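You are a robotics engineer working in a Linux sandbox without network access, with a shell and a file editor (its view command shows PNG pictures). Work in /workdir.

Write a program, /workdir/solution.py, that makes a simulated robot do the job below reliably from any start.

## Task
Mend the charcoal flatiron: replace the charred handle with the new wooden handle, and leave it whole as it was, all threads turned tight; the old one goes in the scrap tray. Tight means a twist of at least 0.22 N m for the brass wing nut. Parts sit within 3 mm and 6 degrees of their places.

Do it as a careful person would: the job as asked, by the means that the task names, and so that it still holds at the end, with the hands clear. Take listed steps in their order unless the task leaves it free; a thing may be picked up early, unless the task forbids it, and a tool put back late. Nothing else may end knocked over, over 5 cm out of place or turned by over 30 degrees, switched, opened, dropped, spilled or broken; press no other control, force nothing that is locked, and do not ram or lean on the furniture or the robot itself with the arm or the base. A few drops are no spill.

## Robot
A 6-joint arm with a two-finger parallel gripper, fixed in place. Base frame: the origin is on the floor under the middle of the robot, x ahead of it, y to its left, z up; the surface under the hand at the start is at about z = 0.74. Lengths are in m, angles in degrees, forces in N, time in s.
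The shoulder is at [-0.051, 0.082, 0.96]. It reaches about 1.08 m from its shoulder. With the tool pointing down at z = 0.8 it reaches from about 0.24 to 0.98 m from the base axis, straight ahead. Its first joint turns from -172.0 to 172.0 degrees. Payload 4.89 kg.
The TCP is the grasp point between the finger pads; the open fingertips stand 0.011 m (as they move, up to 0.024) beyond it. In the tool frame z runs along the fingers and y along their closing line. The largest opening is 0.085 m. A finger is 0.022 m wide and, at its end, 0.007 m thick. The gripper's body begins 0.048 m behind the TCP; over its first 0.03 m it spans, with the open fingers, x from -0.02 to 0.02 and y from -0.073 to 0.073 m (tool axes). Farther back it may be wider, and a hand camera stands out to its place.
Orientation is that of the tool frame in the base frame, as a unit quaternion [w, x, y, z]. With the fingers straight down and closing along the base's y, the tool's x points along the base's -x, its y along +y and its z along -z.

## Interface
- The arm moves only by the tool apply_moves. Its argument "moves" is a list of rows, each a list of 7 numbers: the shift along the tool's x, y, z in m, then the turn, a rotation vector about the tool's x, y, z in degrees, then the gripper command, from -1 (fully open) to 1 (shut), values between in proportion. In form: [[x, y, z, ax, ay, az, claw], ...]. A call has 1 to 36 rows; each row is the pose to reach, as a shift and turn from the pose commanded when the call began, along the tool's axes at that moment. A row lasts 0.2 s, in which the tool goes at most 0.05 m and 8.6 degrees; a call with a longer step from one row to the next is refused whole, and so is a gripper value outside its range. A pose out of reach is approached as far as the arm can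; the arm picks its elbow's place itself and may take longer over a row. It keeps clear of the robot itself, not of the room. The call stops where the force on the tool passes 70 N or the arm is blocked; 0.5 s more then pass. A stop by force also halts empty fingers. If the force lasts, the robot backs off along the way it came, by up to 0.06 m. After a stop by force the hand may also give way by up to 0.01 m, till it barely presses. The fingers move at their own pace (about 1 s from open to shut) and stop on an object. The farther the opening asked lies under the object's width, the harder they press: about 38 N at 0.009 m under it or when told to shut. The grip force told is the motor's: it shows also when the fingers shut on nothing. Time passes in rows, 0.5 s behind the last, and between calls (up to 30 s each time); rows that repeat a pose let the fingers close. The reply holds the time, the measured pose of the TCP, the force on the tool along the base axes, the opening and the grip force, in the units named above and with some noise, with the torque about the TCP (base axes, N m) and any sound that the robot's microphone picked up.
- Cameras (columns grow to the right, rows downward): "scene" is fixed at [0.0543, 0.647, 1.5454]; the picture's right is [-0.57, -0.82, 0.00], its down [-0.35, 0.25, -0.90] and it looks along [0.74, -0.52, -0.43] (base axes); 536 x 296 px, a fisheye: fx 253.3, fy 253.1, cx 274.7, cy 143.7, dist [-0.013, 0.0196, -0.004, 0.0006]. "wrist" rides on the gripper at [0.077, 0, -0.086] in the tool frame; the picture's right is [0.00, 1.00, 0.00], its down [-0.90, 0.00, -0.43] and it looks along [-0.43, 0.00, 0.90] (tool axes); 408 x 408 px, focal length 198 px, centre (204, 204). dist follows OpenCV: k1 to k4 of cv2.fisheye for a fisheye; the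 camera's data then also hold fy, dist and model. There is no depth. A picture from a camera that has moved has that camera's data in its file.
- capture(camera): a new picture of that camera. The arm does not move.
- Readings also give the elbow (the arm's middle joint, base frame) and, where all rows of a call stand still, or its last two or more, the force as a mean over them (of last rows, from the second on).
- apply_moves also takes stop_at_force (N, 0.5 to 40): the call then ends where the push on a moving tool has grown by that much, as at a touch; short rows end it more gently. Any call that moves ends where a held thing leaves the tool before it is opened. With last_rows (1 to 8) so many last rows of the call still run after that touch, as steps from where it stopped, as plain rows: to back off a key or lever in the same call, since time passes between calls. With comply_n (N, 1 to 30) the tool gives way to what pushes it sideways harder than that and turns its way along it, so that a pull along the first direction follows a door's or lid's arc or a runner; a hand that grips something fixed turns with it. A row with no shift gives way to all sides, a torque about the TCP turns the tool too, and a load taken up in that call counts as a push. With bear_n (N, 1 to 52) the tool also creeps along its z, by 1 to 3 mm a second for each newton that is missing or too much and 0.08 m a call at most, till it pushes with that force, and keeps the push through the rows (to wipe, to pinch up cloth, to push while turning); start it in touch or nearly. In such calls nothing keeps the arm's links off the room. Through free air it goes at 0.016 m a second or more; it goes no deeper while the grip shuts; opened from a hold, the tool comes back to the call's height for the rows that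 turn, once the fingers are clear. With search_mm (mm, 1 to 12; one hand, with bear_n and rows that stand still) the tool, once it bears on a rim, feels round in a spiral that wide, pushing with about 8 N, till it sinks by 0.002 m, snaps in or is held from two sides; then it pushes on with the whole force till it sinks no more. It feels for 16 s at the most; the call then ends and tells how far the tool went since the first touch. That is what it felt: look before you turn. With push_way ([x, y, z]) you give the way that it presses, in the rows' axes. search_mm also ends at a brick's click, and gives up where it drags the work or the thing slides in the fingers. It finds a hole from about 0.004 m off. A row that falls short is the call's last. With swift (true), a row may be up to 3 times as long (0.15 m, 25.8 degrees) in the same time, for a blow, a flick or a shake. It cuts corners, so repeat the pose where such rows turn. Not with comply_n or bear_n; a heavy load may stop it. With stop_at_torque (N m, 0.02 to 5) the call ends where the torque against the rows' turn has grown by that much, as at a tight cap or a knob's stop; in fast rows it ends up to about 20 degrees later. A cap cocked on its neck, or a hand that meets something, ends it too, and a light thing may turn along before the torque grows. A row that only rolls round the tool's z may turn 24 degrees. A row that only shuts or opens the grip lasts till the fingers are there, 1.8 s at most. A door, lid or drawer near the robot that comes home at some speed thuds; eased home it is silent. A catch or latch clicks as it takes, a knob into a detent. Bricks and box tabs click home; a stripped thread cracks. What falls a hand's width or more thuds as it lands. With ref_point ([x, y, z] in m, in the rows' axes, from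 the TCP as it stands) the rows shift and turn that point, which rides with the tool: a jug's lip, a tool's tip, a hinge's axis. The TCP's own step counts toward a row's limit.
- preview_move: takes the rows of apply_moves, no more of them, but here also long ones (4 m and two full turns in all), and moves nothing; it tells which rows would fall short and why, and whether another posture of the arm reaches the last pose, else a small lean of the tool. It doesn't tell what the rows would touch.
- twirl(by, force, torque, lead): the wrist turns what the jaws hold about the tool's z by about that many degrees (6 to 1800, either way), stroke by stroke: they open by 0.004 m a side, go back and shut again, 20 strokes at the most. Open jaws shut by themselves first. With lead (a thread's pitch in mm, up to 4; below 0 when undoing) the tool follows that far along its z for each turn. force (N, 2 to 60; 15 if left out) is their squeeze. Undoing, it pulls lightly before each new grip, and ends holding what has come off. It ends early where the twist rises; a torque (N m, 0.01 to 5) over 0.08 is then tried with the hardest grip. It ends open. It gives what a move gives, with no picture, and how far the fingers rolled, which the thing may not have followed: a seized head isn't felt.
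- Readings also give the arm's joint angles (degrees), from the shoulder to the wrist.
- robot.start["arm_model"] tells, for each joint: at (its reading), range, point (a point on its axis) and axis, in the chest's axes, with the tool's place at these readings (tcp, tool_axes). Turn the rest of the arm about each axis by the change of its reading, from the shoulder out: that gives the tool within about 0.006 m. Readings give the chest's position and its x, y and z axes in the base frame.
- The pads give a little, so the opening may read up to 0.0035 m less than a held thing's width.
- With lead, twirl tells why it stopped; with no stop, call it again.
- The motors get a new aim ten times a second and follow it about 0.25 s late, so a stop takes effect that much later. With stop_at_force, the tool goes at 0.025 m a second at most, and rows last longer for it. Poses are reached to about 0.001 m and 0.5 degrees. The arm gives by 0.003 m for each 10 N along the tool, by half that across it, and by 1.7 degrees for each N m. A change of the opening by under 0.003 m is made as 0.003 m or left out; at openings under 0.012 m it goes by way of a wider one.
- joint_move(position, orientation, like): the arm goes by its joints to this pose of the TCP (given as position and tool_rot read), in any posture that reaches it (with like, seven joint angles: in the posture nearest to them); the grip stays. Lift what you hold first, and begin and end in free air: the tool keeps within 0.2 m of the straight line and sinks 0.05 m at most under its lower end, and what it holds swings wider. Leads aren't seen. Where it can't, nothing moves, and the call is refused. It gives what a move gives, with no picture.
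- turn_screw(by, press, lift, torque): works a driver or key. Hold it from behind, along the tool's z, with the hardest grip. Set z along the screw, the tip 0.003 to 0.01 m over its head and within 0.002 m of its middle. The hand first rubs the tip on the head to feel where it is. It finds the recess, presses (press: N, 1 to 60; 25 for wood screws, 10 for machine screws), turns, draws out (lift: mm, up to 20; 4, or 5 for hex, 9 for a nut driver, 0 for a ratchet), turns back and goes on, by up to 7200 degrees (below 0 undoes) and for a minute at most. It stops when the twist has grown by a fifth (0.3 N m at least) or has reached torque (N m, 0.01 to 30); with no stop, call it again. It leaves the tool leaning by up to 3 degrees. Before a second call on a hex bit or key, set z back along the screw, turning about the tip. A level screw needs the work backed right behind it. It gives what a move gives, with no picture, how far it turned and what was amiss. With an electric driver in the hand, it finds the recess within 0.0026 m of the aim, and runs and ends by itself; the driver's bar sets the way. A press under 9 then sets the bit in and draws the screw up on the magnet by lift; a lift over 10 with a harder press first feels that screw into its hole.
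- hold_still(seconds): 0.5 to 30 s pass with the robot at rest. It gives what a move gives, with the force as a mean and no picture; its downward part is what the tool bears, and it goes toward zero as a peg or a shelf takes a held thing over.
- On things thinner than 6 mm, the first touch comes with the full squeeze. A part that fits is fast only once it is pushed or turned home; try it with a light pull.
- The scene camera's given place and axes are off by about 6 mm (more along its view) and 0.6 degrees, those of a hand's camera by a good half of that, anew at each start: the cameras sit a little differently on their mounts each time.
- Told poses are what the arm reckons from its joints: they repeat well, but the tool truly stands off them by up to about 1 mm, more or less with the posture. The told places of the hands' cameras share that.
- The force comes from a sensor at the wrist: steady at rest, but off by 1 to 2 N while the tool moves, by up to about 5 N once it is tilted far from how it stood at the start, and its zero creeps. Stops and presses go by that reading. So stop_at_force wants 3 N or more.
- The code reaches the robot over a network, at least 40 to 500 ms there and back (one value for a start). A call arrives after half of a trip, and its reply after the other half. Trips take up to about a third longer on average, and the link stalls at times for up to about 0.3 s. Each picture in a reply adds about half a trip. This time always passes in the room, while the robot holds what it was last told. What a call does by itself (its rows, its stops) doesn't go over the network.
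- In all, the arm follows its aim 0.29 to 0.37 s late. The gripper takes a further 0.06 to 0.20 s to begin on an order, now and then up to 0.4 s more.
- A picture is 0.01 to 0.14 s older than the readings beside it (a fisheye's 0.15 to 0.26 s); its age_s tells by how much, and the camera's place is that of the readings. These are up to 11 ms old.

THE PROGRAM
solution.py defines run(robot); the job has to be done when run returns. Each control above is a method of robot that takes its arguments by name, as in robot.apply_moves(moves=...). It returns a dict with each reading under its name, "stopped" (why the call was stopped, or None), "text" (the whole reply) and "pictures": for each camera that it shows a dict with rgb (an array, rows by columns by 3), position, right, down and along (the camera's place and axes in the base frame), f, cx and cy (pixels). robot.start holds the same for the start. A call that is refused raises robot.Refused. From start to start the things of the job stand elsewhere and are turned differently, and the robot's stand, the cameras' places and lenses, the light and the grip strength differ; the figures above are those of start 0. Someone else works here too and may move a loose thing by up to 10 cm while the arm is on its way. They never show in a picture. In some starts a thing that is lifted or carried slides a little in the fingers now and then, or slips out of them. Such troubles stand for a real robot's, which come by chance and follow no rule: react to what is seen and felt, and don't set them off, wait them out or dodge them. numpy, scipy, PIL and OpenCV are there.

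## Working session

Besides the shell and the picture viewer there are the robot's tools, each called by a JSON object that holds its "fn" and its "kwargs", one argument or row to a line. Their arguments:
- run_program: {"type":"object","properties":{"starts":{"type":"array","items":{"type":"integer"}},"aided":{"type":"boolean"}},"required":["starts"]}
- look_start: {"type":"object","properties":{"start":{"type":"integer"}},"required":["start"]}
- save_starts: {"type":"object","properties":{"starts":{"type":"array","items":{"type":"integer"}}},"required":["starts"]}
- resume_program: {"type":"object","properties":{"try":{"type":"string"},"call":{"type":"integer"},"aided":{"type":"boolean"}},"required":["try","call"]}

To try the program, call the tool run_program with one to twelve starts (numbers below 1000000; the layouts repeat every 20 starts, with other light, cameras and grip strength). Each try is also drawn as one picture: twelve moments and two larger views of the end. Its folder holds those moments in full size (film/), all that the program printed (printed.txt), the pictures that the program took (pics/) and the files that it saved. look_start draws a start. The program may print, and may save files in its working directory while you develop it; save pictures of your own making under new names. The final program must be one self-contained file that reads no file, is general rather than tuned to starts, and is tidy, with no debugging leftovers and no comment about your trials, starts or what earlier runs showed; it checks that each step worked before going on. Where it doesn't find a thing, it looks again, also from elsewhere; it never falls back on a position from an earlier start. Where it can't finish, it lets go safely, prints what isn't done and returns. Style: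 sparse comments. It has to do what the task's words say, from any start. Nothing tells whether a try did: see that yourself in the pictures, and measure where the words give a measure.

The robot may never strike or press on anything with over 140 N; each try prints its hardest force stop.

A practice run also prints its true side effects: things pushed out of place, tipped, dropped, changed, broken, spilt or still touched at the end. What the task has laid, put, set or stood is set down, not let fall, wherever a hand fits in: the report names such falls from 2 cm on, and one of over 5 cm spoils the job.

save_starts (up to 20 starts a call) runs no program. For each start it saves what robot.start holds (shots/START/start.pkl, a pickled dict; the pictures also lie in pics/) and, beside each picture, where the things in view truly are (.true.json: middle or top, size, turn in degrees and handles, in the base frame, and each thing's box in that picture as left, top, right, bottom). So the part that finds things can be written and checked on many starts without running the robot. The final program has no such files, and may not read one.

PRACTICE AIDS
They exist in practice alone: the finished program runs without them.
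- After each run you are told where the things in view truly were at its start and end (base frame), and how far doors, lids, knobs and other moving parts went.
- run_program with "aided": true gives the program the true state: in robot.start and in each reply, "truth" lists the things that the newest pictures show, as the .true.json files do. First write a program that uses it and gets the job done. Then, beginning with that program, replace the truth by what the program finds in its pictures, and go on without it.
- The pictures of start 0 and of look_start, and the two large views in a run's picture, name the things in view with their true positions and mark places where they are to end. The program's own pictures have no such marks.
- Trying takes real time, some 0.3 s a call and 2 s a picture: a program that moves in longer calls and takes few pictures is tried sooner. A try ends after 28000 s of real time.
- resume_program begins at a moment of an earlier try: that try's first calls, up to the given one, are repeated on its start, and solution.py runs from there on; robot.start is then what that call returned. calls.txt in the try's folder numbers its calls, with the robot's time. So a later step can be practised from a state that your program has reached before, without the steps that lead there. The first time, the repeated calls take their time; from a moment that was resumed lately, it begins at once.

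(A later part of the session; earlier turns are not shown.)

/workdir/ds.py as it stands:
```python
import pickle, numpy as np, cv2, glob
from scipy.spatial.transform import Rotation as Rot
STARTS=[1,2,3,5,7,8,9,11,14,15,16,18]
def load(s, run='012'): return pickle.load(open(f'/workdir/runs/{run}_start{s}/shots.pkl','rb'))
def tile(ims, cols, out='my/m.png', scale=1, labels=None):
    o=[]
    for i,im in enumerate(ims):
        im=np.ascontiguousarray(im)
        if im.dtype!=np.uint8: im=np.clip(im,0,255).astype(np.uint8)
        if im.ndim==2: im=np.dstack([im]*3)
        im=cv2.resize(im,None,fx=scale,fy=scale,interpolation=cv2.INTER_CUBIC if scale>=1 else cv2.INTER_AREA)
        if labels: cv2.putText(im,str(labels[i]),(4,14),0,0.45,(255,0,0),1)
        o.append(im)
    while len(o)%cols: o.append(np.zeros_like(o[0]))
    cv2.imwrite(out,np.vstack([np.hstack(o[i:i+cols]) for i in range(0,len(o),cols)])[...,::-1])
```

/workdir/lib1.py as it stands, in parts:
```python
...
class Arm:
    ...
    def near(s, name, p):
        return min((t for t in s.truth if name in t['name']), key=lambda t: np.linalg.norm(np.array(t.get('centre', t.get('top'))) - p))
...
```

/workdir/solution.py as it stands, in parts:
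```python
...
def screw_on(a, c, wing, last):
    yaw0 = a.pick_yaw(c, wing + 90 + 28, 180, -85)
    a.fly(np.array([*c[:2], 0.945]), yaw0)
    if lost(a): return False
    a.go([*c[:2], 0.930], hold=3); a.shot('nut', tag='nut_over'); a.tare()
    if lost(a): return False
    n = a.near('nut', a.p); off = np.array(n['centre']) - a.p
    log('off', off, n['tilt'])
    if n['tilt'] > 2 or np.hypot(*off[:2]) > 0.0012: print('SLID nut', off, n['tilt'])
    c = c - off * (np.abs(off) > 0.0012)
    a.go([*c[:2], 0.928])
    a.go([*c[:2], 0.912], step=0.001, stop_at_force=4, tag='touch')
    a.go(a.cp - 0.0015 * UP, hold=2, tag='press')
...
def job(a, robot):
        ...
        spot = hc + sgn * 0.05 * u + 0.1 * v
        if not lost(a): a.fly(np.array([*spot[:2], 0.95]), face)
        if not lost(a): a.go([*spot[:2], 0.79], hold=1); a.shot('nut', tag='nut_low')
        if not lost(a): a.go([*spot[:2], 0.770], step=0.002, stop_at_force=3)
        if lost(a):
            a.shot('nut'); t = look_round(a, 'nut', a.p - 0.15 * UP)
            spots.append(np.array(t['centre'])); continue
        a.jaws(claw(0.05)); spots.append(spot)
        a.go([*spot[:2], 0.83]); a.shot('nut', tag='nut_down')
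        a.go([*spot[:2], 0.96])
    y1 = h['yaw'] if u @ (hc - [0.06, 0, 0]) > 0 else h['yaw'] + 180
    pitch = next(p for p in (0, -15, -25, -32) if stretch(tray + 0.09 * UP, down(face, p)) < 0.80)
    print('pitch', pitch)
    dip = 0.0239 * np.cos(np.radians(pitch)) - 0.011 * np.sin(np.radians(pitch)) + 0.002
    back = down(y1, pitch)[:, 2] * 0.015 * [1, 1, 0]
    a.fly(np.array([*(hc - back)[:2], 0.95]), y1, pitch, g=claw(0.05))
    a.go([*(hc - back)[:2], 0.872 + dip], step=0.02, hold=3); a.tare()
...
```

```bash
cd /workdir && cat > vis.py <<'E'
"""Replaces the charred handle of the flatiron with the new one, guided by the wrist camera and by touch."""
import cv2
import numpy as np
from scipy.spatial.transform import Rotation

MM = 0.001
UP = np.array([0.0, 0.0, 1.0])


# ---------------------------------------------------------------- geometry

def rotation(degrees):
    return cv2.Rodrigues(np.radians(np.array(degrees, float)))[0]


def rotation_vector(R):
    return np.degrees(Rotation.from_matrix(R).as_rotvec())


def about_z(angle):
    return rotation([0, 0, angle])


def bearing(v):
    return np.degrees(np.arctan2(v[1], v[0]))


def wrap(angle, period=360):
    return (angle + period / 2) % period - period / 2


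def at_height(p, z):
    return np.array([p[0], p[1], z])


def apart(p, q):
    return np.hypot(p[0] - q[0], p[1] - q[1])


def mirrored(points, signs):
    return np.vstack([np.array(points, float) * sign for sign in signs])


def box(x0, x1, y, z0, z1):
    return np.array([[a, b, c] for a in (x0, x1) for b in (-y, y) for c in (z0, z1)], float)


def prism(half_outline, z0, z1):
    return np.array([[x, side * y, z] for x, y in half_outline for side in (-1, 1) for z in (z0, z1)], float)


def disc(radius, z):
    a = np.arange(16) * np.pi / 8
    return np.column_stack([radius * np.cos(a), radius * np.sin(a), np.full(16, z)])


def ramp(x, zero, one):
    return np.clip((x - zero) / (one - zero), 0, 1)


# ---------------------------------------------------------------- the things

class Shape:
    """Convex parts (mm), the RGB direction in which the outline stands out, and a test of the colour."""

    def __init__(self, parts, hue, likeness):
        self.parts = [part * MM for part in parts]
        self.hue, self.likeness = np.float32(hue), likeness


class Body:
    def __init__(self, shape, R, p):
        self.shape, self.R, self.p = shape, R, np.array(p, float)
        self.support = 0.0

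    def world(self, points):
        return np.asarray(points) @ self.R.T + self.p

    def local(self, points):
        return (np.asarray(points) - self.p) @ self.R

    @property
    def yaw(self):
        return bearing(self.R[:, 0])


# ---------------------------------------------------------------- vision

def colours(rgb):
    r, g, b = np.moveaxis(rgb, -1, 0)
    return (r - g) / (r + g + 4), (g - b) / (g + b + 4), (r + g + b) / 3


def teal(red, yellow, level):
    return ramp(red, -0.08, -0.14) * ramp(abs(yellow), 0.11, 0.07)


def hull_order(px):
    return cv2.convexHull(px.astype(np.float32), returnPoints=False)[:, 0]


def edge_normals(polygon):
    edge = np.roll(polygon, -1, 0) - polygon
    length = np.linalg.norm(edge, axis=1) + 1e-9
    return edge[:, ::-1] * [1, -1] / length[:, None], length


def outside(px, polygon):
    normals, _ = edge_normals(polygon)
    return (px @ normals.T - np.sum(normals * polygon, 1)).max(1)


class View:
    """A wrist picture, white-balanced on the board. `eye` is the camera's pose in the tool frame."""

    def __init__(self, picture, tool, opening, eye):
        self.tool, self.eye = tool, eye
        self.f, self.centre = picture['f'], np.array([picture['cx'], picture['cy']]) - 0.5
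        self.rgb = picture['rgb'].astype(np.float32)
        board = self.rgb[teal(*colours(cv2.blur(self.rgb, (5, 5)))) > 0.9]
        if len(board) > 1000:
            self.rgb *= np.float32([66, 100, 102.5]) / np.median(board, 0)
        finger = box(-11, 11, 4, 0, 25) + [0, opening / MM / 2 + 4, 0]
        link = box(-18, 18, 20, -48, -8) + [0, opening / MM / 2 + 20, 0]
        hand = [part * [1, side, 1] for part in (finger, link) for side in (-1, 1)] + [box(-30, 30, 75, -70, -46)]
        self.screens = self.polygons(Body(Shape(hand, 0, None), tool.R, tool.p))

    def frame(self):
        return self.tool.R @ self.eye.R, self.tool.world(self.eye.p)

    def project(self, points):
        R, origin = self.frame()
        q = (points - origin) @ R
        return self.centre + self.f * q[:, :2] / np.maximum(q[:, 2:], 0.005)

    def cast(self, px, z):
        R, origin = self.frame()
        rays = np.column_stack([(px - self.centre) / self.f, np.ones(len(px))]) @ R.T
        return origin + rays * (z - origin[2]) / np.minimum(rays[:, 2:], -0.05)

    def polygons(self, body):
        flat = [self.project(body.world(part)) for part in body.shape.parts]
        return [px[hull_order(px)] for px in flat]

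    def likeness(self, test, hidden_by=()):
        image = test(*colours(cv2.GaussianBlur(self.rgb, (0, 0), 0.8))).astype(np.float32)
        for polygon in self.screens + [p for body in hidden_by for p in self.polygons(body)]:
            cv2.fillConvexPoly(image, np.int32(np.clip(polygon, -9999, 9999)), 0)
        return image

    def plan(self, image, centre, span, cell):
        """The image as seen from straight above, on the level plane through `centre`."""
        steps = np.arange(-span, span, cell)
        x, y = np.meshgrid(steps, steps)
        points = centre + np.stack([x, y, 0 * x], -1)
        px = self.project(points.reshape(-1, 3)).astype(np.float32).reshape(*x.shape, 2)
        return cv2.remap(image, px[..., 0], px[..., 1], cv2.INTER_LINEAR), points

    def spot(self, shape, near, span, R=np.eye(3), hidden_by=()):
        """Coarse search: the level pose near `near` whose footprint best matches the shape's colour."""
        parts = [part @ R.T for part in shape.parts]
        size = max(np.linalg.norm(part[:, :2], axis=1).max() for part in parts)
        cell = min(size / 20, 0.003)
        level = np.mean([f(parts[0][:, 2]) for f in (np.max, np.max, np.min)])
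        image = self.likeness(shape.likeness, hidden_by)
        plan, points = self.plan(image, near + level * UP, span + size, cell)
        half = int(size / cell) + 6
        allowed = np.linalg.norm((points - near)[..., :2], axis=-1) <= span
        best = -1, None
        for yaw in range(0, 360, 6):
            footprint = np.zeros((2 * half + 1,) * 2, np.float32)
            for part in parts:
                px = (part @ about_z(yaw).T)[:, :2] / cell + half
                cv2.fillConvexPoly(footprint, np.int32(16 * px[hull_order(px)]), 1, shift=4)
            rim = cv2.dilate(footprint, np.ones((11, 11))) - cv2.dilate(footprint, np.ones((3, 3)))
            score = cv2.filter2D(plan, -1, footprint / footprint.sum() - rim / rim.sum()) * allowed
            i = np.unravel_index(score.argmax(), score.shape)
            if score[i] > best[0]:
                best = score[i], Body(shape, about_z(yaw) @ R, at_height(points[i], near[2]))
        return best

    def outline(self, body, screens):
        """Points on the body's visible outline, in its own frame, with their outward normals in the picture."""
        polygons, points, normals = self.polygons(body), [], []
        for k, part in enumerate(body.shape.parts):
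            corners = part[hull_order(self.project(body.world(part)))]
            normal, length = edge_normals(polygons[k])
            run = np.r_[0, np.cumsum(length)]
            s = np.linspace(0, run[-1], int(np.clip(run[-1] / 2, 3, 400)))[1:-1]
            j = np.searchsorted(run, s) - 1
            t = ((s - run[j]) / length[j])[:, None]
            on_edge = corners[j] * (1 - t) + np.roll(corners, -1, 0)[j] * t
            px = self.project(body.world(on_edge))
            seen = np.all((px > 4) & (px < np.array(self.rgb.shape[1::-1]) - 5), 1)
            for other in polygons[:k] + polygons[k + 1:]:
                seen &= outside(px + 1.5 * normal[j], other) > 0
            for screen in screens:
                seen &= outside(px, screen) > 2
            points.append(on_edge[seen])
            normals.append(normal[j][seen])
        return np.vstack(points), np.vstack(normals)

    def edges(self, px, normals, hue, reach):
        """Where the hue falls most steeply along each normal, and how steeply."""
        s = np.arange(-reach - 1, reach + 1.1, 0.5)
        profile, image = 0, self.rgb @ hue
        for side in (-1, 0, 1):
            at = (px + side * normals[:, ::-1] * [1, -1])[:, None] + s[:, None] * normals[:, None]
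            at = at.astype(np.float32)
            profile += cv2.remap(image, at[..., 0], at[..., 1], cv2.INTER_LINEAR, None, cv2.BORDER_REPLICATE) / 3
        fall, s = profile[:, :-4] + profile[:, 1:-3] - profile[:, 3:-1] - profile[:, 4:], s[2:-2]
        i = np.clip(np.argmax(fall * (1 - 0.3 * (s / reach) ** 2), 1), 1, len(s) - 2)
        a, b, c = (fall[np.arange(len(px)), i + k] for k in (-1, 0, 1))
        offset = s[i] + 0.5 * np.clip(0.5 * (a - c) / np.minimum(a - 2 * b + c, -1e-3), -1, 1)
        return px + offset[:, None] * normals, b


def fit(views, bodies, slack, reaches=(7, 4, 2.5, 2)):
    """Moves bodies till their outlines lie on the pictures' edges.

    `bodies` run from front to back. `slack` gives, for those that may move (also for the camera), the
    expected error along and about their own axes (mm, degrees). Sets each mover's `support`.
    """
    start = {body: (body.R, body.p) for body in slack}
    x = np.zeros(6 * len(slack))

    def misfit(x, marks):
        for (body, (R, p)), d in zip(start.items(), x.reshape(-1, 6)):
            d = d * slack[body]
            body.R, body.p = R @ rotation(d[3:]), p + R @ d[:3] * MM
        return np.concatenate([[]] + [np.sum((view.project(body.world(points)) - found) * normals, 1)
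                                      for view, body, points, normals, found in marks])

    for reach in reaches:
        marks, expected = [], dict.fromkeys(slack, 1)
        for view in views:
            screens = list(view.screens)
            for body in bodies:
                points, normals = view.outline(body, screens) if body in slack else ([], [])
                if len(points):
                    found, strength = view.edges(view.project(body.world(points)), normals, body.shape.hue, reach)
                    clear = strength > 14
                    marks.append((view, body, points[clear], normals[clear], found[clear]))
                    expected[body] += len(points)
                screens += view.polygons(body)
        for _ in range(4):
            r = misfit(x, marks)
            J = np.column_stack([(misfit(x + 0.01 * e, marks) - r) / 0.01 for e in np.eye(len(x))])
            weighted = J.T / (1 + (5 * r / reach) ** 2)
            x -= np.linalg.solve(weighted @ J + np.eye(len(x)), weighted @ r + x)
        misfit(x, marks)
    for body in slack:
        body.support = np.sum(abs(misfit(x, [m for m in marks if m[1] is body])) < 0.7) / expected[body]
E
cat > shapes.py <<'E'
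from vis import *
def brass(red, yellow, level): return ramp(yellow, 0.24, 0.36)
def lid_brass(red, yellow, level): return brass(red, yellow, level) * ramp(red, 0.02, 0.07)
def wood(red, yellow, level): return ramp(red, 0.06, 0.10) * ramp(yellow, 0.37, 0.29)
def steel(red, yellow, level): return ramp(abs(red) + abs(yellow), 0.10, 0.05) * ramp(level, 65, 95)
def char(red, yellow, level): return ramp(abs(red) + abs(yellow), 0.17, 0.10) * ramp(level, 95, 75)
LID=Shape([prism([(-87.6,29.7),(-83.5,45.5),(-54,51.3),(-14,52.4),(26,48.4),(62,38),(95,20.8),(120.1,1.5)],-45.2,-43.6),box(-92.5,-88,23.5,-48,-45)],(0.5,0.5,-1),lid_brass)
BOARD=Shape([box(-318.1,318.1,128.3,0,0)],(-1,0.3,0.7),teal)
TRAY=Shape([box(-60,60,110,24,24)],(1,-0.5,-0.5),steel)
Q4=[(1,1,1),(1,-1,1),(-1,1,1),(-1,-1,1)]
def handle_parts(s):
    L,W,rc,z0,z1,M,MW,mz0,mz1,mw1,mz2,mw0,mx=s
    bar=[(L,W-rc),(L-0.3*rc,W-0.3*rc),(L-rc,W)]
    return [mirrored([(x,y,z) for x,y in bar for z in (z0,z1)],Q4),
            mirrored([(M,mw0,0),(M,MW,mz0),(M,MW,mz1),(M,0.3*mw1+0.7*MW,0.3*mz1+0.7*mz2),(M,mw1,mz2),(M+mx,W,z1),(M+mx,W,z0)],Q4)]
H0=np.array([81,11.5,5,0.5,15.5,46,14,4,15,8,21,10,2.])
def nut_parts(s):
    r0,r1,h,t,xa,za,xb,zb,xc,zc,xd,zd,z0,z1=s
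    wing=prism([],0,0) if 0 else mirrored([(6,t,z0),(xa,t,za),(xb,t,zb),(xc,t,zc),(xd,t,zd),(6,t,z1)],[(1,1,1),(1,-1,1)])
    return [np.vstack([disc(r0,0),disc(r1,h)]),wing,wing*[-1,1,1]]
N0=np.array([7.8,6.5,11,1.5,14,6,18,12,17,18,14,19,2,11.])
import pickle
def tr(sh,name): return [t for t in sh['truth'] if name in t['name']]
def tool(sh):
    q=sh['tool_rot']; return Body(None,Rotation.from_quat([*q[1:],q[0]]).as_matrix(),sh['position'])
def eye0(sh):
    T=tool(sh); pic=sh['pictures']['wrist']
    R=T.R.T@np.column_stack([pic['right'],pic['down'],pic['along']])
    return Body(None,Rotation.from_matrix(R).as_matrix(),T.local(pic['position']))
def view(sh,eye): return View(sh['pictures']['wrist'],tool(sh),sh['opening'],eye)
def iron_truth(S):
    h=np.array(tr(S[0],'charred')[0]['centre']); d=np.array(tr(S[0],'iron')[0]['centre'])-h
    return Body(LID,about_z(round(bearing(d)/90)*90),at_height(h,0.872))
def show(v,bodies,c,half,k=4,cols=((255,0,0),(0,255,0),(255,0,255),(0,255,255))):
    c=np.int32(np.clip(v.project(np.array([c]))[0],half,408-half))-half
    im=cv2.resize(np.uint8(np.clip(v.rgb[c[1]:c[1]+2*half,c[0]:c[0]+2*half]*1.2,0,255)),None,fx=k,fy=k,interpolation=cv2.INTER_CUBIC)
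    scr=list(v.screens)
    for b,col in zip(bodies,cols):
        P,N=v.outline(b,scr); scr+=v.polygons(b)
        for q in v.project(b.world(P)) if len(P) else []: cv2.circle(im,tuple(np.int32(((q-c+0.5)*k-0.5)*16)),12,col,-1,cv2.LINE_AA,4)
    return im
E
cat > t_cal.py <<'E'
from ds import *; from shapes import *; import time
OLD=Shape(handle_parts(H0),(-.4,-.4,.2),char); NUT=Shape(nut_parts(N0),(0.2,0.2,-1),brass)
out={}
for s in STARTS:
    S=load(s); eye=eye0(S[0]); e0=eye0(S[0]); V=[view(sh,eye) for sh in S[:5]]; T=iron_truth(S); t0=time.time()
    sc,iron=V[0].spot(LID,at_height(V[0].tool.p,0.872),0.35); t1=time.time()
    c=np.round(T.local(iron.p)[:2]*1000,1),round(wrap(iron.yaw-T.yaw))
    def front(): return [Body(NUT,iron.R,iron.world([x,0,.016])) for x in (-.068,.068)]+[Body(OLD,iron.R,iron.p)]
    fit(V[:1],front()+[iron],{iron:(10,10,10,0,0,6)}); s1=iron.support
    sb,board=V[0].spot(BOARD,iron.p-0.12*UP,0.12); t2=time.time()
    fit(V[:1],front()+[iron,board],{board:(10,10,5,0,0,5)})
    iron.p[2]=0.872; board.p[2]=0.752
    fit(V,front()+[iron,board],{iron:(5,5,0,0,0,2),board:(5,5,0,0,0,2),eye:(4,4,5,.5,.5,.5)}); t3=time.time()
    print(s,round(sc,2),c,round(s1,2),round(sb,2),'iron',np.round((iron.p-T.p)*1000,1),round(wrap(iron.yaw-T.yaw),2),round(iron.support,2),round(board.support,2),'eye',np.round(e0.local(eye.p)*1000,1),np.round(rotation_vector(e0.R.T@eye.R),2),np.round([t1-t0,t2-t1,t3-t2],1))
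    out[s]=(eye.R,eye.p,iron.R,iron.p)
pickle.dump(out,open('my/cal2.pkl','wb'))
E
python3 t_cal.py
```

```text
1 0.52 (array([-1. , -3.4]), 6) 0.94 0.52 iron [ 0.1 -0.1  0. ] -0.19 0.98 0.94 eye [-4.3  1.9 -4.4] [-0.26  0.19  0.36] [0.2 0.4 0.2]
2 0.52 (array([2.9, 1.6]), -6) 0.94 0.55 iron [ 0.8 -0.2  0. ] -0.96 0.97 0.94 eye [ 3.3  0.7 -0.2] [-0.1  -0.36  0.64] [0.2 0.5 0.2]
3 0.54 (array([ 1.7, -0.6]), 0) 0.95 0.54 iron [ 0.4 -0.3  0. ] -0.29 0.98 0.96 eye [-0.  -0.2  3.3] [0.09 0.06 0.28] [0.2 0.4 0.2]
5 0.54 (array([-3.2,  1.7]), 0) 0.95 0.53 iron [-0.1  0.3  0. ] -0.03 0.96 0.96 eye [3.4 0.7 6.4] [-0.25 -0.11  0.15] [0.2 0.4 0.2]
7 0.53 (array([ 1.8, -0.7]), 0) 0.95 0.54 iron [0.3 0.  0. ] -0.39 0.96 0.93 eye [ 0.9 -2.6  6.6] [-0.3  -0.26  0.25] [0.2 0.4 0.2]
8 0.53 (array([ 2.2, -1.3]), 0) 0.95 0.54 iron [-0.1  0.3  0. ] -0.04 0.97 0.95 eye [1.2 2.4 3.3] [ 0.1  -0.08 -0.11] [0.2 0.4 0.2]
9 0.53 (array([ 2.2, -4. ]), 0) 0.94 0.53 iron [ 0.3 -0.3  0. ] -0.08 0.97 0.94 eye [-1.  -2.2 -1.3] [-0.01  0.16  0.56] [0.2 0.4 0.2]
11 0.54 (array([ 2.6, -1.2]), -6) 0.94 0.53 iron [ 0.2 -0.1  0. ] -0.17 0.97 0.94 eye [ 2.2  1.1 -6.7] [ 0.16 -0.07  0.35] [0.3 0.4 0.2]
14 0.55 (array([-0.7, -1.1]), 0) 0.95 0.53 iron [ 1.2 -0.3  0. ] 0.02 0.97 0.93 eye [ 0.8 -2.5  4.9] [-0.23  0.23  0.18] [0.2 0.4 0.2]
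15 0.52 (array([ 8.2, -2.4]), 6) 0.94 0.52 iron [-0.2  0.1  0. ] 0.44 0.96 0.98 eye [1.4 0.1 3. ] [-0.14  0.36 -0.13] [0.2 0.4 0.2]
16 0.54 (array([2. , 3.8]), 6) 0.94 0.53 iron [-0.2  0.5  0. ] 0.5 0.97 0.98 eye [-0.8 -3.2 -1.1] [ 0.04 -0.15 -0.27] [0.2 0.4 0.2]
18 0.54 (array([ 2.8, -4.3]), -6) 0.94 0.53 iron [0.6 0.1 0. ] -1.0 0.96 0.95 eye [ 1.8 -3.2 -8.9] [-0.02 -0.33  0.96] [0.2 0.4 0.2]
```

```bash
cd /workdir && sed -i 's/V=\[view(sh,eye) for sh in S\[:5\]\]/V=[view(S[k],eye) for k in (0,1,2,3,4,5,11)]/; s/    fit(V\[:1\],front()+\[iron,board\],{board:(10,10,5,0,0,5)})/    board.R=iron.R; fit(V[:1],front()+[iron,board],{board:(20,20,5,0,0,8)},(12,7,4,2))/' t_cal.py && python3 t_cal.py
```

```text
1 0.52 (array([-1. , -3.4]), 6) 0.94 0.52 iron [ 0.2 -0.1  0. ] 0.03 0.98 0.94 eye [-4.4  1.9 -4.4] [-0.28  0.25  0.14] [0.3 0.5 0.2]
2 0.52 (array([2.9, 1.6]), -6) 0.94 0.55 iron [ 0.8 -0.1  0. ] 0.17 0.97 0.93 eye [ 1.8  0.7 -0.2] [-0.1   0.13 -0.38] [0.2 0.4 0.2]
3 0.54 (array([ 1.7, -0.6]), 0) 0.95 0.54 iron [ 0.4 -0.4  0. ] 0.19 0.97 0.96 eye [-0.8 -0.3  3.3] [ 0.09  0.3  -0.15] [0.2 0.4 0.2]
5 0.54 (array([-3.2,  1.7]), 0) 0.95 0.53 iron [-0.   0.3  0. ] 0.05 0.95 0.96 eye [3.3 0.7 6.3] [-0.26 -0.07  0.06] [0.2 0.4 0.3]
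7 0.53 (array([ 1.8, -0.7]), 0) 0.95 0.54 iron [0.4 0.  0. ] 0.04 0.94 0.94 eye [ 0.6 -2.6  6.5] [-0.3  -0.14 -0.16] [0.3 0.4 0.3]
8 0.53 (array([ 2.2, -1.3]), 0) 0.95 0.54 iron [-0.1  0.3  0. ] 0.32 0.97 0.93 eye [0.7 2.5 3.3] [ 0.11  0.07 -0.45] [0.3 0.4 0.2]
9 0.53 (array([ 2.2, -4. ]), 0) 0.94 0.53 iron [ 0.2 -0.4  0. ] 0.3 0.92 0.95 eye [-1.6 -2.3 -1.3] [-0.01  0.36  0.18] [0.2 0.4 0.2]
11 0.54 (array([ 2.6, -1.2]), -6) 0.94 0.53 iron [ 0.2 -0.1  0. ] 0.19 0.97 0.95 eye [ 1.8  1.2 -6.9] [ 0.18  0.06 -0.01] [0.2 0.4 0.2]
14 0.55 (array([-0.7, -1.1]), 0) 0.95 0.53 iron [ 1.2 -0.3  0. ] 0.28 0.94 0.92 eye [ 0.4 -2.6  4.9] [-0.24  0.36 -0.08] [0.2 0.4 0.3]
15 0.52 (array([ 8.2, -2.4]), 6) 0.94 0.52 iron [-0.2  0.1  0. ] 0.35 0.95 0.98 eye [1.7 0.3 3. ] [-0.11  0.29 -0.11] [0.3 0.4 0.3]
16 0.54 (array([2. , 3.8]), 6) 0.94 0.53 iron [-0.2  0.5  0. ] -0.07 0.96 0.98 eye [-0.1 -3.3 -1.1] [ 0.02 -0.39  0.27] [0.2 0.4 0.2]
18 0.54 (array([ 2.8, -4.3]), -6) 0.94 0.53 iron [0.6 0.1 0. ] 0.17 0.93 0.96 eye [ 0.3 -3.3 -8.9] [-0.04  0.13 -0.15] [0.3 0.4 0.2]
```

```bash
cd /workdir && cat > shape_fit.py <<'E'
from ds import *; from shapes import *; import sys
cal=pickle.load(open('my/cal2.pkl','rb'))
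def udist(q,ps): return np.min([outside(q,p) for p in ps],0)
def optimise(maker,s0,hue,groups,slack,reaches=(4,3,2,2)):
    shape=s0.copy(); n=len(shape)
    for g in groups: g['x']=np.zeros(6)
    def body(g,x,shape):
        d=x*slack; return Body(Shape(maker(shape),hue,None),g['R']@rotation(d[3:]),g['p']+g['R']@d[:3]*MM)
    for reach in reaches:
        for g in groups:
            b=body(g,g['x'],shape); g['obs']=[]
            for v in g['V']:
                P,N=v.outline(b,v.screens+[p for o in g.get('scr',[]) for p in v.polygons(o)])
                if len(P)<5: continue
                q,w=v.edges(v.project(b.world(P)),N,b.shape.hue,reach); g['obs'].append((v,q[w>14]))
        def res(g,x,shape):
            b=body(g,x,shape); return np.concatenate([udist(q,v.polygons(b)) for v,q in g['obs']])
        for it in range(3):
            H=np.eye(n+6*len(groups)); gr=np.zeros(len(H)); med=[]; H[:n,:n]*=0.3; gr[:n]=0.3*(shape-s0)
            for k,g in enumerate(groups):
                f=res(g,g['x'],shape); J=np.column_stack([(res(g,g['x'],shape+0.02*e)-f)/0.02 for e in np.eye(n)]+[(res(g,g['x']+0.01*e,shape)-f)/0.01 for e in np.eye(6)])
                w=1/(1+(5*f/reach)**2); idx=np.r_[np.arange(n),n+6*k+np.arange(6)]
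                H[np.ix_(idx,idx)]+=J.T@(J*w[:,None]); gr[idx]+=J.T@(f*w); gr[idx[n:]]+=g['x']; med.append(np.median(abs(f)))
            d=-np.linalg.solve(H,gr); shape+=d[:n]
            for k,g in enumerate(groups): g['x']+=d[n+6*k:n+6*k+6]
        print(np.round(shape,2).tolist(),np.round(np.mean(med),3))
    for g in groups: g['body']=body(g,g['x'],shape)
    return shape
if sys.argv[1]=='handle':
    groups=[]
    for s in STARTS:
        if s in (8,18): continue
        S=load(s); eye=Body(None,*cal[s][:2]); t=tr(S[22],'new')[0]
        V=[view(S[k],eye) for k in (0,2,4,21,22)]
        groups.append(dict(V=V,R=about_z(t['yaw']),p=at_height(t['centre'],0.752),scr=[Body(Shape([box(-95,122,54,-120,36)],0,None),*cal[s][2:])]))
        t=tr(S[26],'new')[0]; V=[view(S[k],eye) for k in (26,27,32,33)]
        groups.append(dict(V=V,R=about_z(t['yaw']),p=at_height(t['centre'],0.872),scr=[Body(Shape([box(x-19,x+19,12,16,36) for x in (-68,68)],0,None),*cal[s][2:])]))
    sh=optimise(handle_parts,H0,(1,-1.3,0.5),groups,np.array([3,3,0.3,0.3,0.2,3]))
    for g in groups[:8]: print(np.round(g['x']*[3,3,.3,.3,.2,3],2))
    tile([show(g['V'][k],[g['body']],g['body'].p,110,2) for g,k in ((groups[2],-1),(groups[3],0),(groups[3],1),(groups[14],-1),(groups[15],0),(groups[14],0))],3)
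else:
    groups=[]
    for s in STARTS:
        if s in (8,): continue
        S=load(s); eye=Body(None,*cal[s][:2])
        for tag in ('nut_low','nut_over'):
          for sh in S:
            if sh['tag']==tag:
                t=min(tr(sh,'nut'),key=lambda t:np.linalg.norm(np.array(t['centre'])-sh['position']))
                groups.append(dict(V=[view(sh,eye)],R=about_z(t['yaw']),p=np.array(t['centre'])-0.0095*UP))
        for k in (0,1):
            ks=[i for i,sh in enumerate(S) if sh['tag']=='nut_down']; kp=[i for i,sh in enumerate(S) if sh['tag']=='nut_pre']; kb=[i for i,sh in enumerate(S) if sh['tag']=='bare']
            sh=S[ks[k]]; t=min(tr(sh,'nut'),key=lambda t:np.linalg.norm(np.array(t['centre'])-sh['position']))
            groups.append(dict(V=[view(S[i],eye) for i in [ks[k],kp[k]]+kb],R=about_z(t['yaw']),p=at_height(t['centre'],0.752)))
    sh=optimise(nut_parts,N0,(0.2,0.2,-1),groups,np.array([1,1,0.15,0.3,0.3,1]))
    tile([show(g['V'][k],[g['body']],g['body'].p+.008*UP,40,5) for g in groups[6:12]+groups[42:48] for k in (0,)],4)
E
python3 shape_fit.py handle && cp my/m.png my/m1.png && python3 shape_fit.py nut
```

```text
[81.16, 11.25, 4.86, 0.26, 15.24, 43.72, 14.25, 4.38, 13.45, 9.23, 21.26, 10.0, 3.76] 0.311
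[81.16, 11.26, 4.86, 0.21, 15.21, 43.25, 14.27, 4.34, 13.36, 9.17, 21.2, 10.0, 4.37] 0.299
[81.14, 11.24, 4.82, 0.1, 15.23, 43.05, 14.31, 4.36, 12.99, 9.58, 20.95, 10.0, 4.75] 0.29
[81.13, 11.24, 4.8, 0.08, 15.23, 42.94, 14.31, 4.34, 12.97, 9.87, 20.7, 10.0, 4.96] 0.29
[-0.23  0.01  0.02  0.03 -0.02  0.04]
[-0.47 -0.39 -0.04 -0.04  0.03 -0.31]
[ 0.02  0.07 -0.4  -0.05  0.02 -0.58]
[ 0.71  0.86  0.15 -0.02 -0.01  0.79]
[ 0.08  0.35 -0.1   0.01 -0.05  0.34]
[ 0.08 -0.05 -0.14  0.06  0.08  0.49]
[ 0.11 -0.54  0.25 -0.01  0.03 -0.53]
[ 0.38 -0.38  0.11  0.02  0.02 -0.01]
[7.95, 6.19, 10.36, 2.01, 14.54, 6.67, 17.57, 12.79, 17.21, 16.2, 13.37, 17.5, 2.75, 8.57] 0.183
[7.97, 6.31, 10.17, 2.03, 14.6, 6.72, 17.55, 12.9, 17.25, 15.54, 13.4, 17.57, 2.73, 8.4] 0.171
[7.96, 6.34, 10.13, 2.01, 14.58, 6.68, 17.65, 12.93, 17.3, 15.47, 13.4, 17.67, 2.7, 8.4] 0.171
[7.96, 6.35, 10.12, 2.01, 14.57, 6.66, 17.67, 12.96, 17.15, 15.49, 13.44, 17.7, 2.7, 8.4] 0.172
```

View /workdir/my/m1.png

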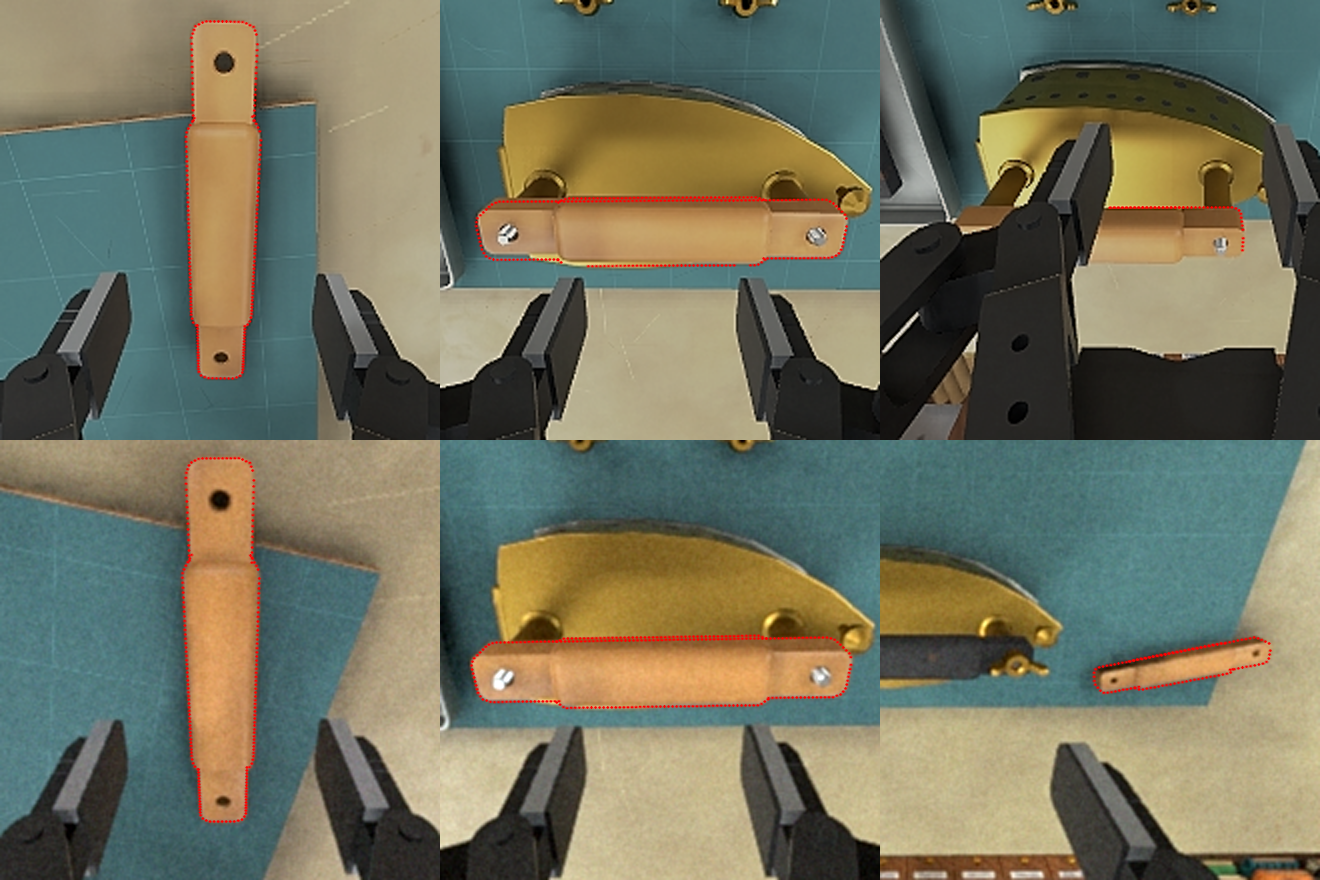

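View /workdir/my/m.png

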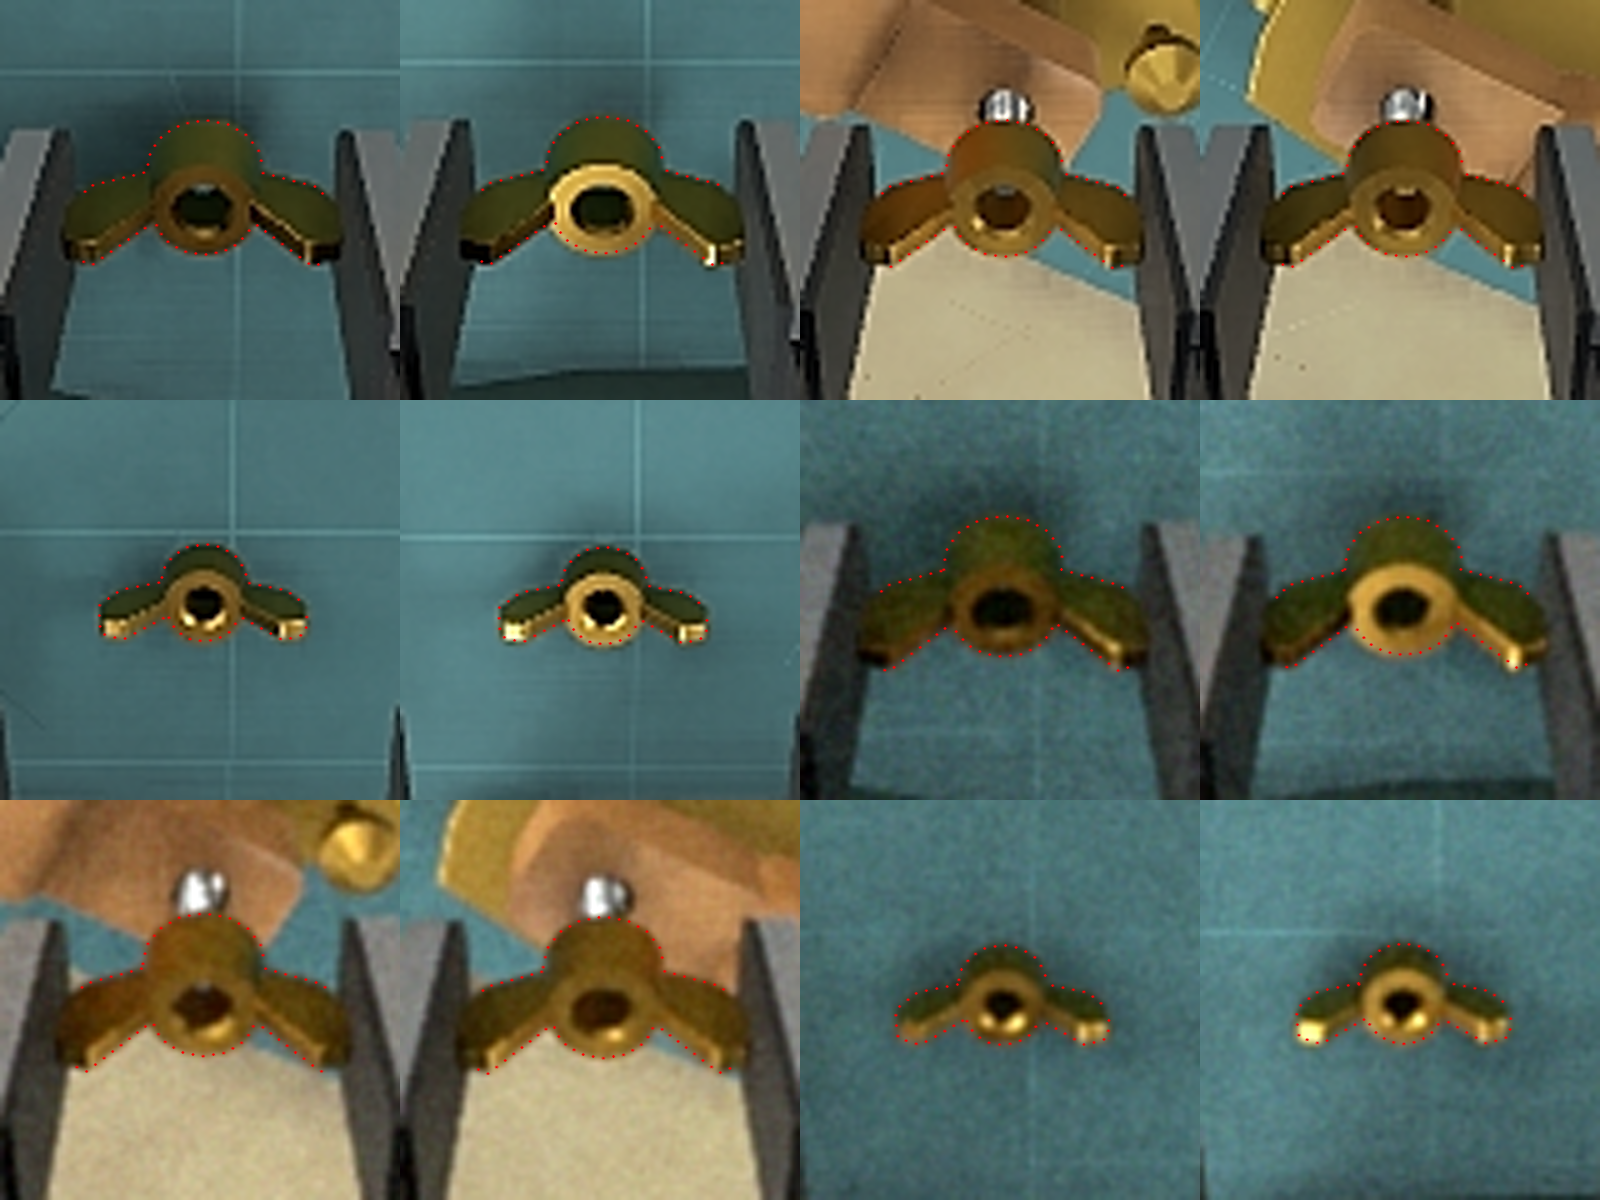

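```bash
cd /workdir && cat > t_hue.py <<'E'
from ds import *; from shapes import *
cal=pickle.load(open('my/cal2.pkl','rb'))
H1=[81.13, 11.24, 4.8, 0.08, 15.23, 42.94, 14.31, 4.34, 12.97, 9.87, 20.7, 10.0, 4.96]
for hue in ((1,-1.3,.5),(1,-1,0),(1.2,-1.1,0.1),(1,-1,0.3),(1,-0.8,0),(1.5,-1.6,0.3)):
    NEW=Shape(handle_parts(H1),hue,wood); o=[];o2=[];o3=[]
    for s in STARTS:
        if s in (8,18): continue
        S=load(s); eye=Body(None,*cal[s][:2]); t=tr(S[22],'new')[0]
        b=Body(NEW,about_z(t['yaw']+2),at_height(t['centre'],0.752)+[.002,-.002,0]); fit([view(S[k],eye) for k in (21,22)],[b],{b:(5,5,5,5,5,5)})
        o.append(np.r_[b.support,(b.p-at_height(t['centre'],0.752))*1000,rotation_vector(about_z(t['yaw']).T@b.R)])
        hs=[]
        for k in (23,24,25):
            v=view(S[k],eye); h=Body(NEW,v.tool.R@np.diag([-1,1,-1.]),v.tool.p-0.026*UP); fit([v],[h],{h:(5,1,3,2,4,1)})
            hs.append(np.r_[h.support,v.tool.local(h.p)*1000,rotation_vector(np.diag([-1,1,-1.])@v.tool.R.T@h.R)])
        o2.append(hs[0]); o3.append(hs[1]-hs[0])
    print(hue)
    for n,a in (('lying',o),('grip',o2),('over-grip',o3)): print('   ',n,np.round(np.mean(a,0),2),np.round(np.std(a,0),2))
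E
python3 t_hue.py
```

```text
(1, -1.3, 0.5)
    lying [ 0.94  0.07  0.16  0.29 -0.03 -0.04 -0.02] [0.03 0.45 0.25 1.02 0.82 0.49 0.35]
    grip [ 9.500e-01 -3.000e-01 -3.000e-02  2.606e+01  1.100e-01 -8.400e-01
 -2.000e-02] [0.05 0.5  0.2  0.6  0.3  0.42 0.26]
    over-grip [-0.06 -0.15 -0.08  0.47 -0.29 -0.71  0.02] [0.05 0.15 0.08 0.34 0.24 0.59 0.1 ]
(1, -1, 0)
    lying [ 0.95  0.01  0.16  0.62 -0.38  0.07 -0.04] [0.03 0.5  0.27 0.99 1.16 0.65 0.37]
    grip [ 0.96 -0.1  -0.04 26.46  0.09 -0.08 -0.03] [0.02 0.45 0.18 0.77 0.28 0.6  0.25]
    over-grip [-0.46 -0.61  0.    0.75 -0.19 -1.1   0.07] [0.14 0.48 0.09 0.7  0.3  0.65 0.1 ]
(1.2, -1.1, 0.1)
    lying [ 0.96  0.08  0.17 -0.05 -0.22 -0.02 -0.03] [0.02 0.46 0.27 0.9  1.01 0.42 0.36]
    grip [ 9.600e-01 -2.500e-01 -4.000e-02  2.636e+01  4.000e-02 -6.400e-01
 -1.000e-02] [0.04 0.5  0.18 0.75 0.32 0.49 0.26]
    over-grip [-0.18 -0.18 -0.01  0.64 -0.01 -0.88  0.02] [0.04 0.16 0.09 0.33 0.31 0.54 0.09]
(1, -1, 0.3)
    lying [ 0.95  0.13  0.14 -0.23  0.12 -0.06 -0.02] [0.04 0.37 0.23 0.92 0.45 0.39 0.35]
    grip [ 0.95 -0.35 -0.04 26.15  0.03 -0.98 -0.  ] [0.05 0.48 0.18 0.53 0.3  0.44 0.25]
    over-grip [-0.17 -0.12 -0.05  0.63 -0.11 -0.67  0.01] [0.06 0.14 0.1  0.41 0.33 0.63 0.09]
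(1, -0.8, 0)
    lying [ 0.95  0.08  0.17 -0.22 -0.18 -0.04 -0.03] [0.03 0.45 0.28 0.87 0.99 0.4  0.35]
    grip [ 9.600e-01 -2.900e-01 -5.000e-02  2.634e+01  5.000e-02 -7.300e-01
 -2.000e-02] [0.04 0.49 0.19 0.62 0.34 0.42 0.27]
    over-grip [-0.23 -0.15  0.03  0.74  0.12 -0.82  0.04] [0.05 0.14 0.09 0.24 0.29 0.49 0.1 ]
(1.5, -1.6, 0.3)
    lying [ 0.95  0.06  0.17  0.18 -0.25 -0.01 -0.03] [0.03 0.47 0.27 0.98 1.06 0.48 0.36]
    grip [ 0.95 -0.23 -0.03 26.38  0.07 -0.52 -0.  ] [0.03 0.5  0.18 0.85 0.29 0.55 0.25]
    over-grip [-0.08 -0.2  -0.07  0.54 -0.2  -0.94  0.01] [0.04 0.16 0.08 0.45 0.27 0.57 0.08]
```

```bash
cd /workdir && cat >> shapes.py <<'E'
H1=[81.1, 11.25, 4.8, 0.1, 15.3, 43, 14.3, 4.3, 13, 9.8, 20.8, 10.0, 5]
N1=[7.96, 6.35, 10.12, 2.01, 14.57, 6.66, 17.67, 12.96, 17.15, 15.49, 13.44, 17.7, 2.7, 8.4]
NEW=Shape(handle_parts(H1),(1,-1.3,.5),wood); OLD=Shape(handle_parts(H1),(-.4,-.5,.2),char); NUT=Shape(nut_parts(N1),(0.2,0.2,-1),brass)
BULK=Shape([box(-96,123,56,-120,-38),box(-88,112,16,-40,38)],0,None)
E
cat > t_spot.py <<'E'
from ds import *; from shapes import *; import time
cal=pickle.load(open('my/cal2.pkl','rb'))
def blank(b,m=12):
    P=np.vstack(b.shape.parts)*1000; lo,hi=P.min(0)-m,P.max(0)+m
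    return Body(Shape([box(lo[0],hi[0],hi[1],lo[2]+m,hi[2])],0,None),b.R,b.p)
for s in STARTS:
    S=load(s); eye=Body(None,*cal[s][:2]); iron=Body(LID,*cal[s][2:]); bulk=Body(BULK,iron.R,iron.p); c=at_height(iron.p,0.752); line=[]
    def test(v,shape,name,span=0.45,n=1):
        hid=[bulk]; o=f'{name}:'
        for i in range(n):
            sc,b=v.spot(shape,c,span,hidden_by=hid); hid.append(blank(b))
            t=min(tr(sh,name),key=lambda t:apart(t.get('centre',t.get('top')),b.p)); o+=f" {sc:.2f} {apart(t.get('centre',t.get('top')),b.p)*1000:.0f}mm {wrap(b.yaw-t['yaw'],180):.0f}°"
        o+=f' ({v.spot(shape,c,span,hidden_by=hid)[0]:.2f})'; line.append(o)
    sh=S[0]; v=view(sh,eye); t0=time.time()
    test(v,NEW,'new'); test(v,TRAY,'scrap tray')
    line.append('lid2 (%.2f)'%v.spot(LID,iron.p,0.45,hidden_by=[bulk])[0])
    sh=S[19]; v=view(sh,eye); test(v,NUT,'nut',0.25,2); test(v,OLD,'charred')
    print(s,' | '.join(line),round(time.time()-t0,1))
E
python3 t_spot.py
```

```text
1 new: 0.89 1mm -3° (0.00) | scrap tray: 0.85 0mm 0° (0.03) | lid2 (0.01) | nut: 0.45 1mm 0° 0.45 1mm -1° (0.13) | charred: 0.53 7mm 0° (0.61) 5.3
2 new: 0.84 2mm 1° (0.02) | scrap tray: 0.81 1mm 0° (0.16) | lid2 (0.00) | nut: 0.47 1mm 0° 0.43 2mm 0° (0.01) | charred: 0.56 3mm 0° (0.43) 5.4
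3 new: 0.87 1mm -1° (0.35) | scrap tray: 0.85 1mm 0° (0.01) | lid2 (0.02) | nut: 0.57 1mm -1° 0.54 1mm 0° (0.07) | charred: 0.65 2mm 0° (0.37) 5.6
5 new: 0.90 1mm -3° (0.07) | scrap tray: 0.86 0mm 0° (0.04) | lid2 (0.00) | nut: 0.51 1mm 1° 0.46 1mm 1° (0.10) | charred: 0.56 4mm 0° (0.40) 5.7
7 new: 0.87 2mm 2° (0.66) | scrap tray: 0.85 0mm 0° (0.11) | lid2 (0.05) | nut: 0.49 0mm -1° 0.48 1mm -1° (0.19) | charred: 0.55 6mm 0° (0.42) 5.8
8 new: 0.70 17mm -10° (0.01) | scrap tray: 0.82 1mm 0° (0.02) | lid2 (0.01) | nut: 0.53 1mm 0° 0.48 1mm -3° (0.00) | charred: 0.44 9mm 0° (0.66) 5.8
9 new: 0.91 1mm 1° (0.02) | scrap tray: 0.89 2mm 0° (0.07) | lid2 (0.00) | nut: 0.48 2mm 0° 0.43 1mm 0° (0.05) | charred: 0.61 5mm 0° (0.36) 5.6
11 new: 0.95 1mm -2° (0.06) | scrap tray: 0.87 0mm 0° (0.02) | lid2 (0.01) | nut: 0.49 1mm -2° 0.46 1mm 1° (0.11) | charred: 0.70 2mm 0° (0.45) 5.6
14 new: 0.96 3mm 0° (0.60) | scrap tray: 0.87 3mm 0° (0.01) | lid2 (0.12) | nut: 0.59 2mm 0° 0.56 0mm 0° (0.11) | charred: 0.63 5mm 0° (0.38) 5.6
15 new: 0.78 2mm 2° (0.00) | scrap tray: 0.86 2mm 0° (0.05) | lid2 (0.00) | nut: 0.48 1mm 1° 0.48 1mm 1° (0.09) | charred: 0.51 8mm 0° (0.61) 5.7
16 new: 0.88 1mm -1° (0.01) | scrap tray: 0.84 5mm 0° (0.02) | lid2 (0.00) | nut: 0.54 1mm -2° 0.51 1mm -1° (0.23) | charred: 0.56 6mm 0° (0.53) 5.6
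18 new: 0.96 0mm 2° (0.05) | scrap tray: 0.86 3mm 0° (0.03) | lid2 (0.00) | nut: 0.53 3mm -1° 0.50 0mm 0° (0.17) | charred: 0.59 6mm 0° (0.39) 5.6
```

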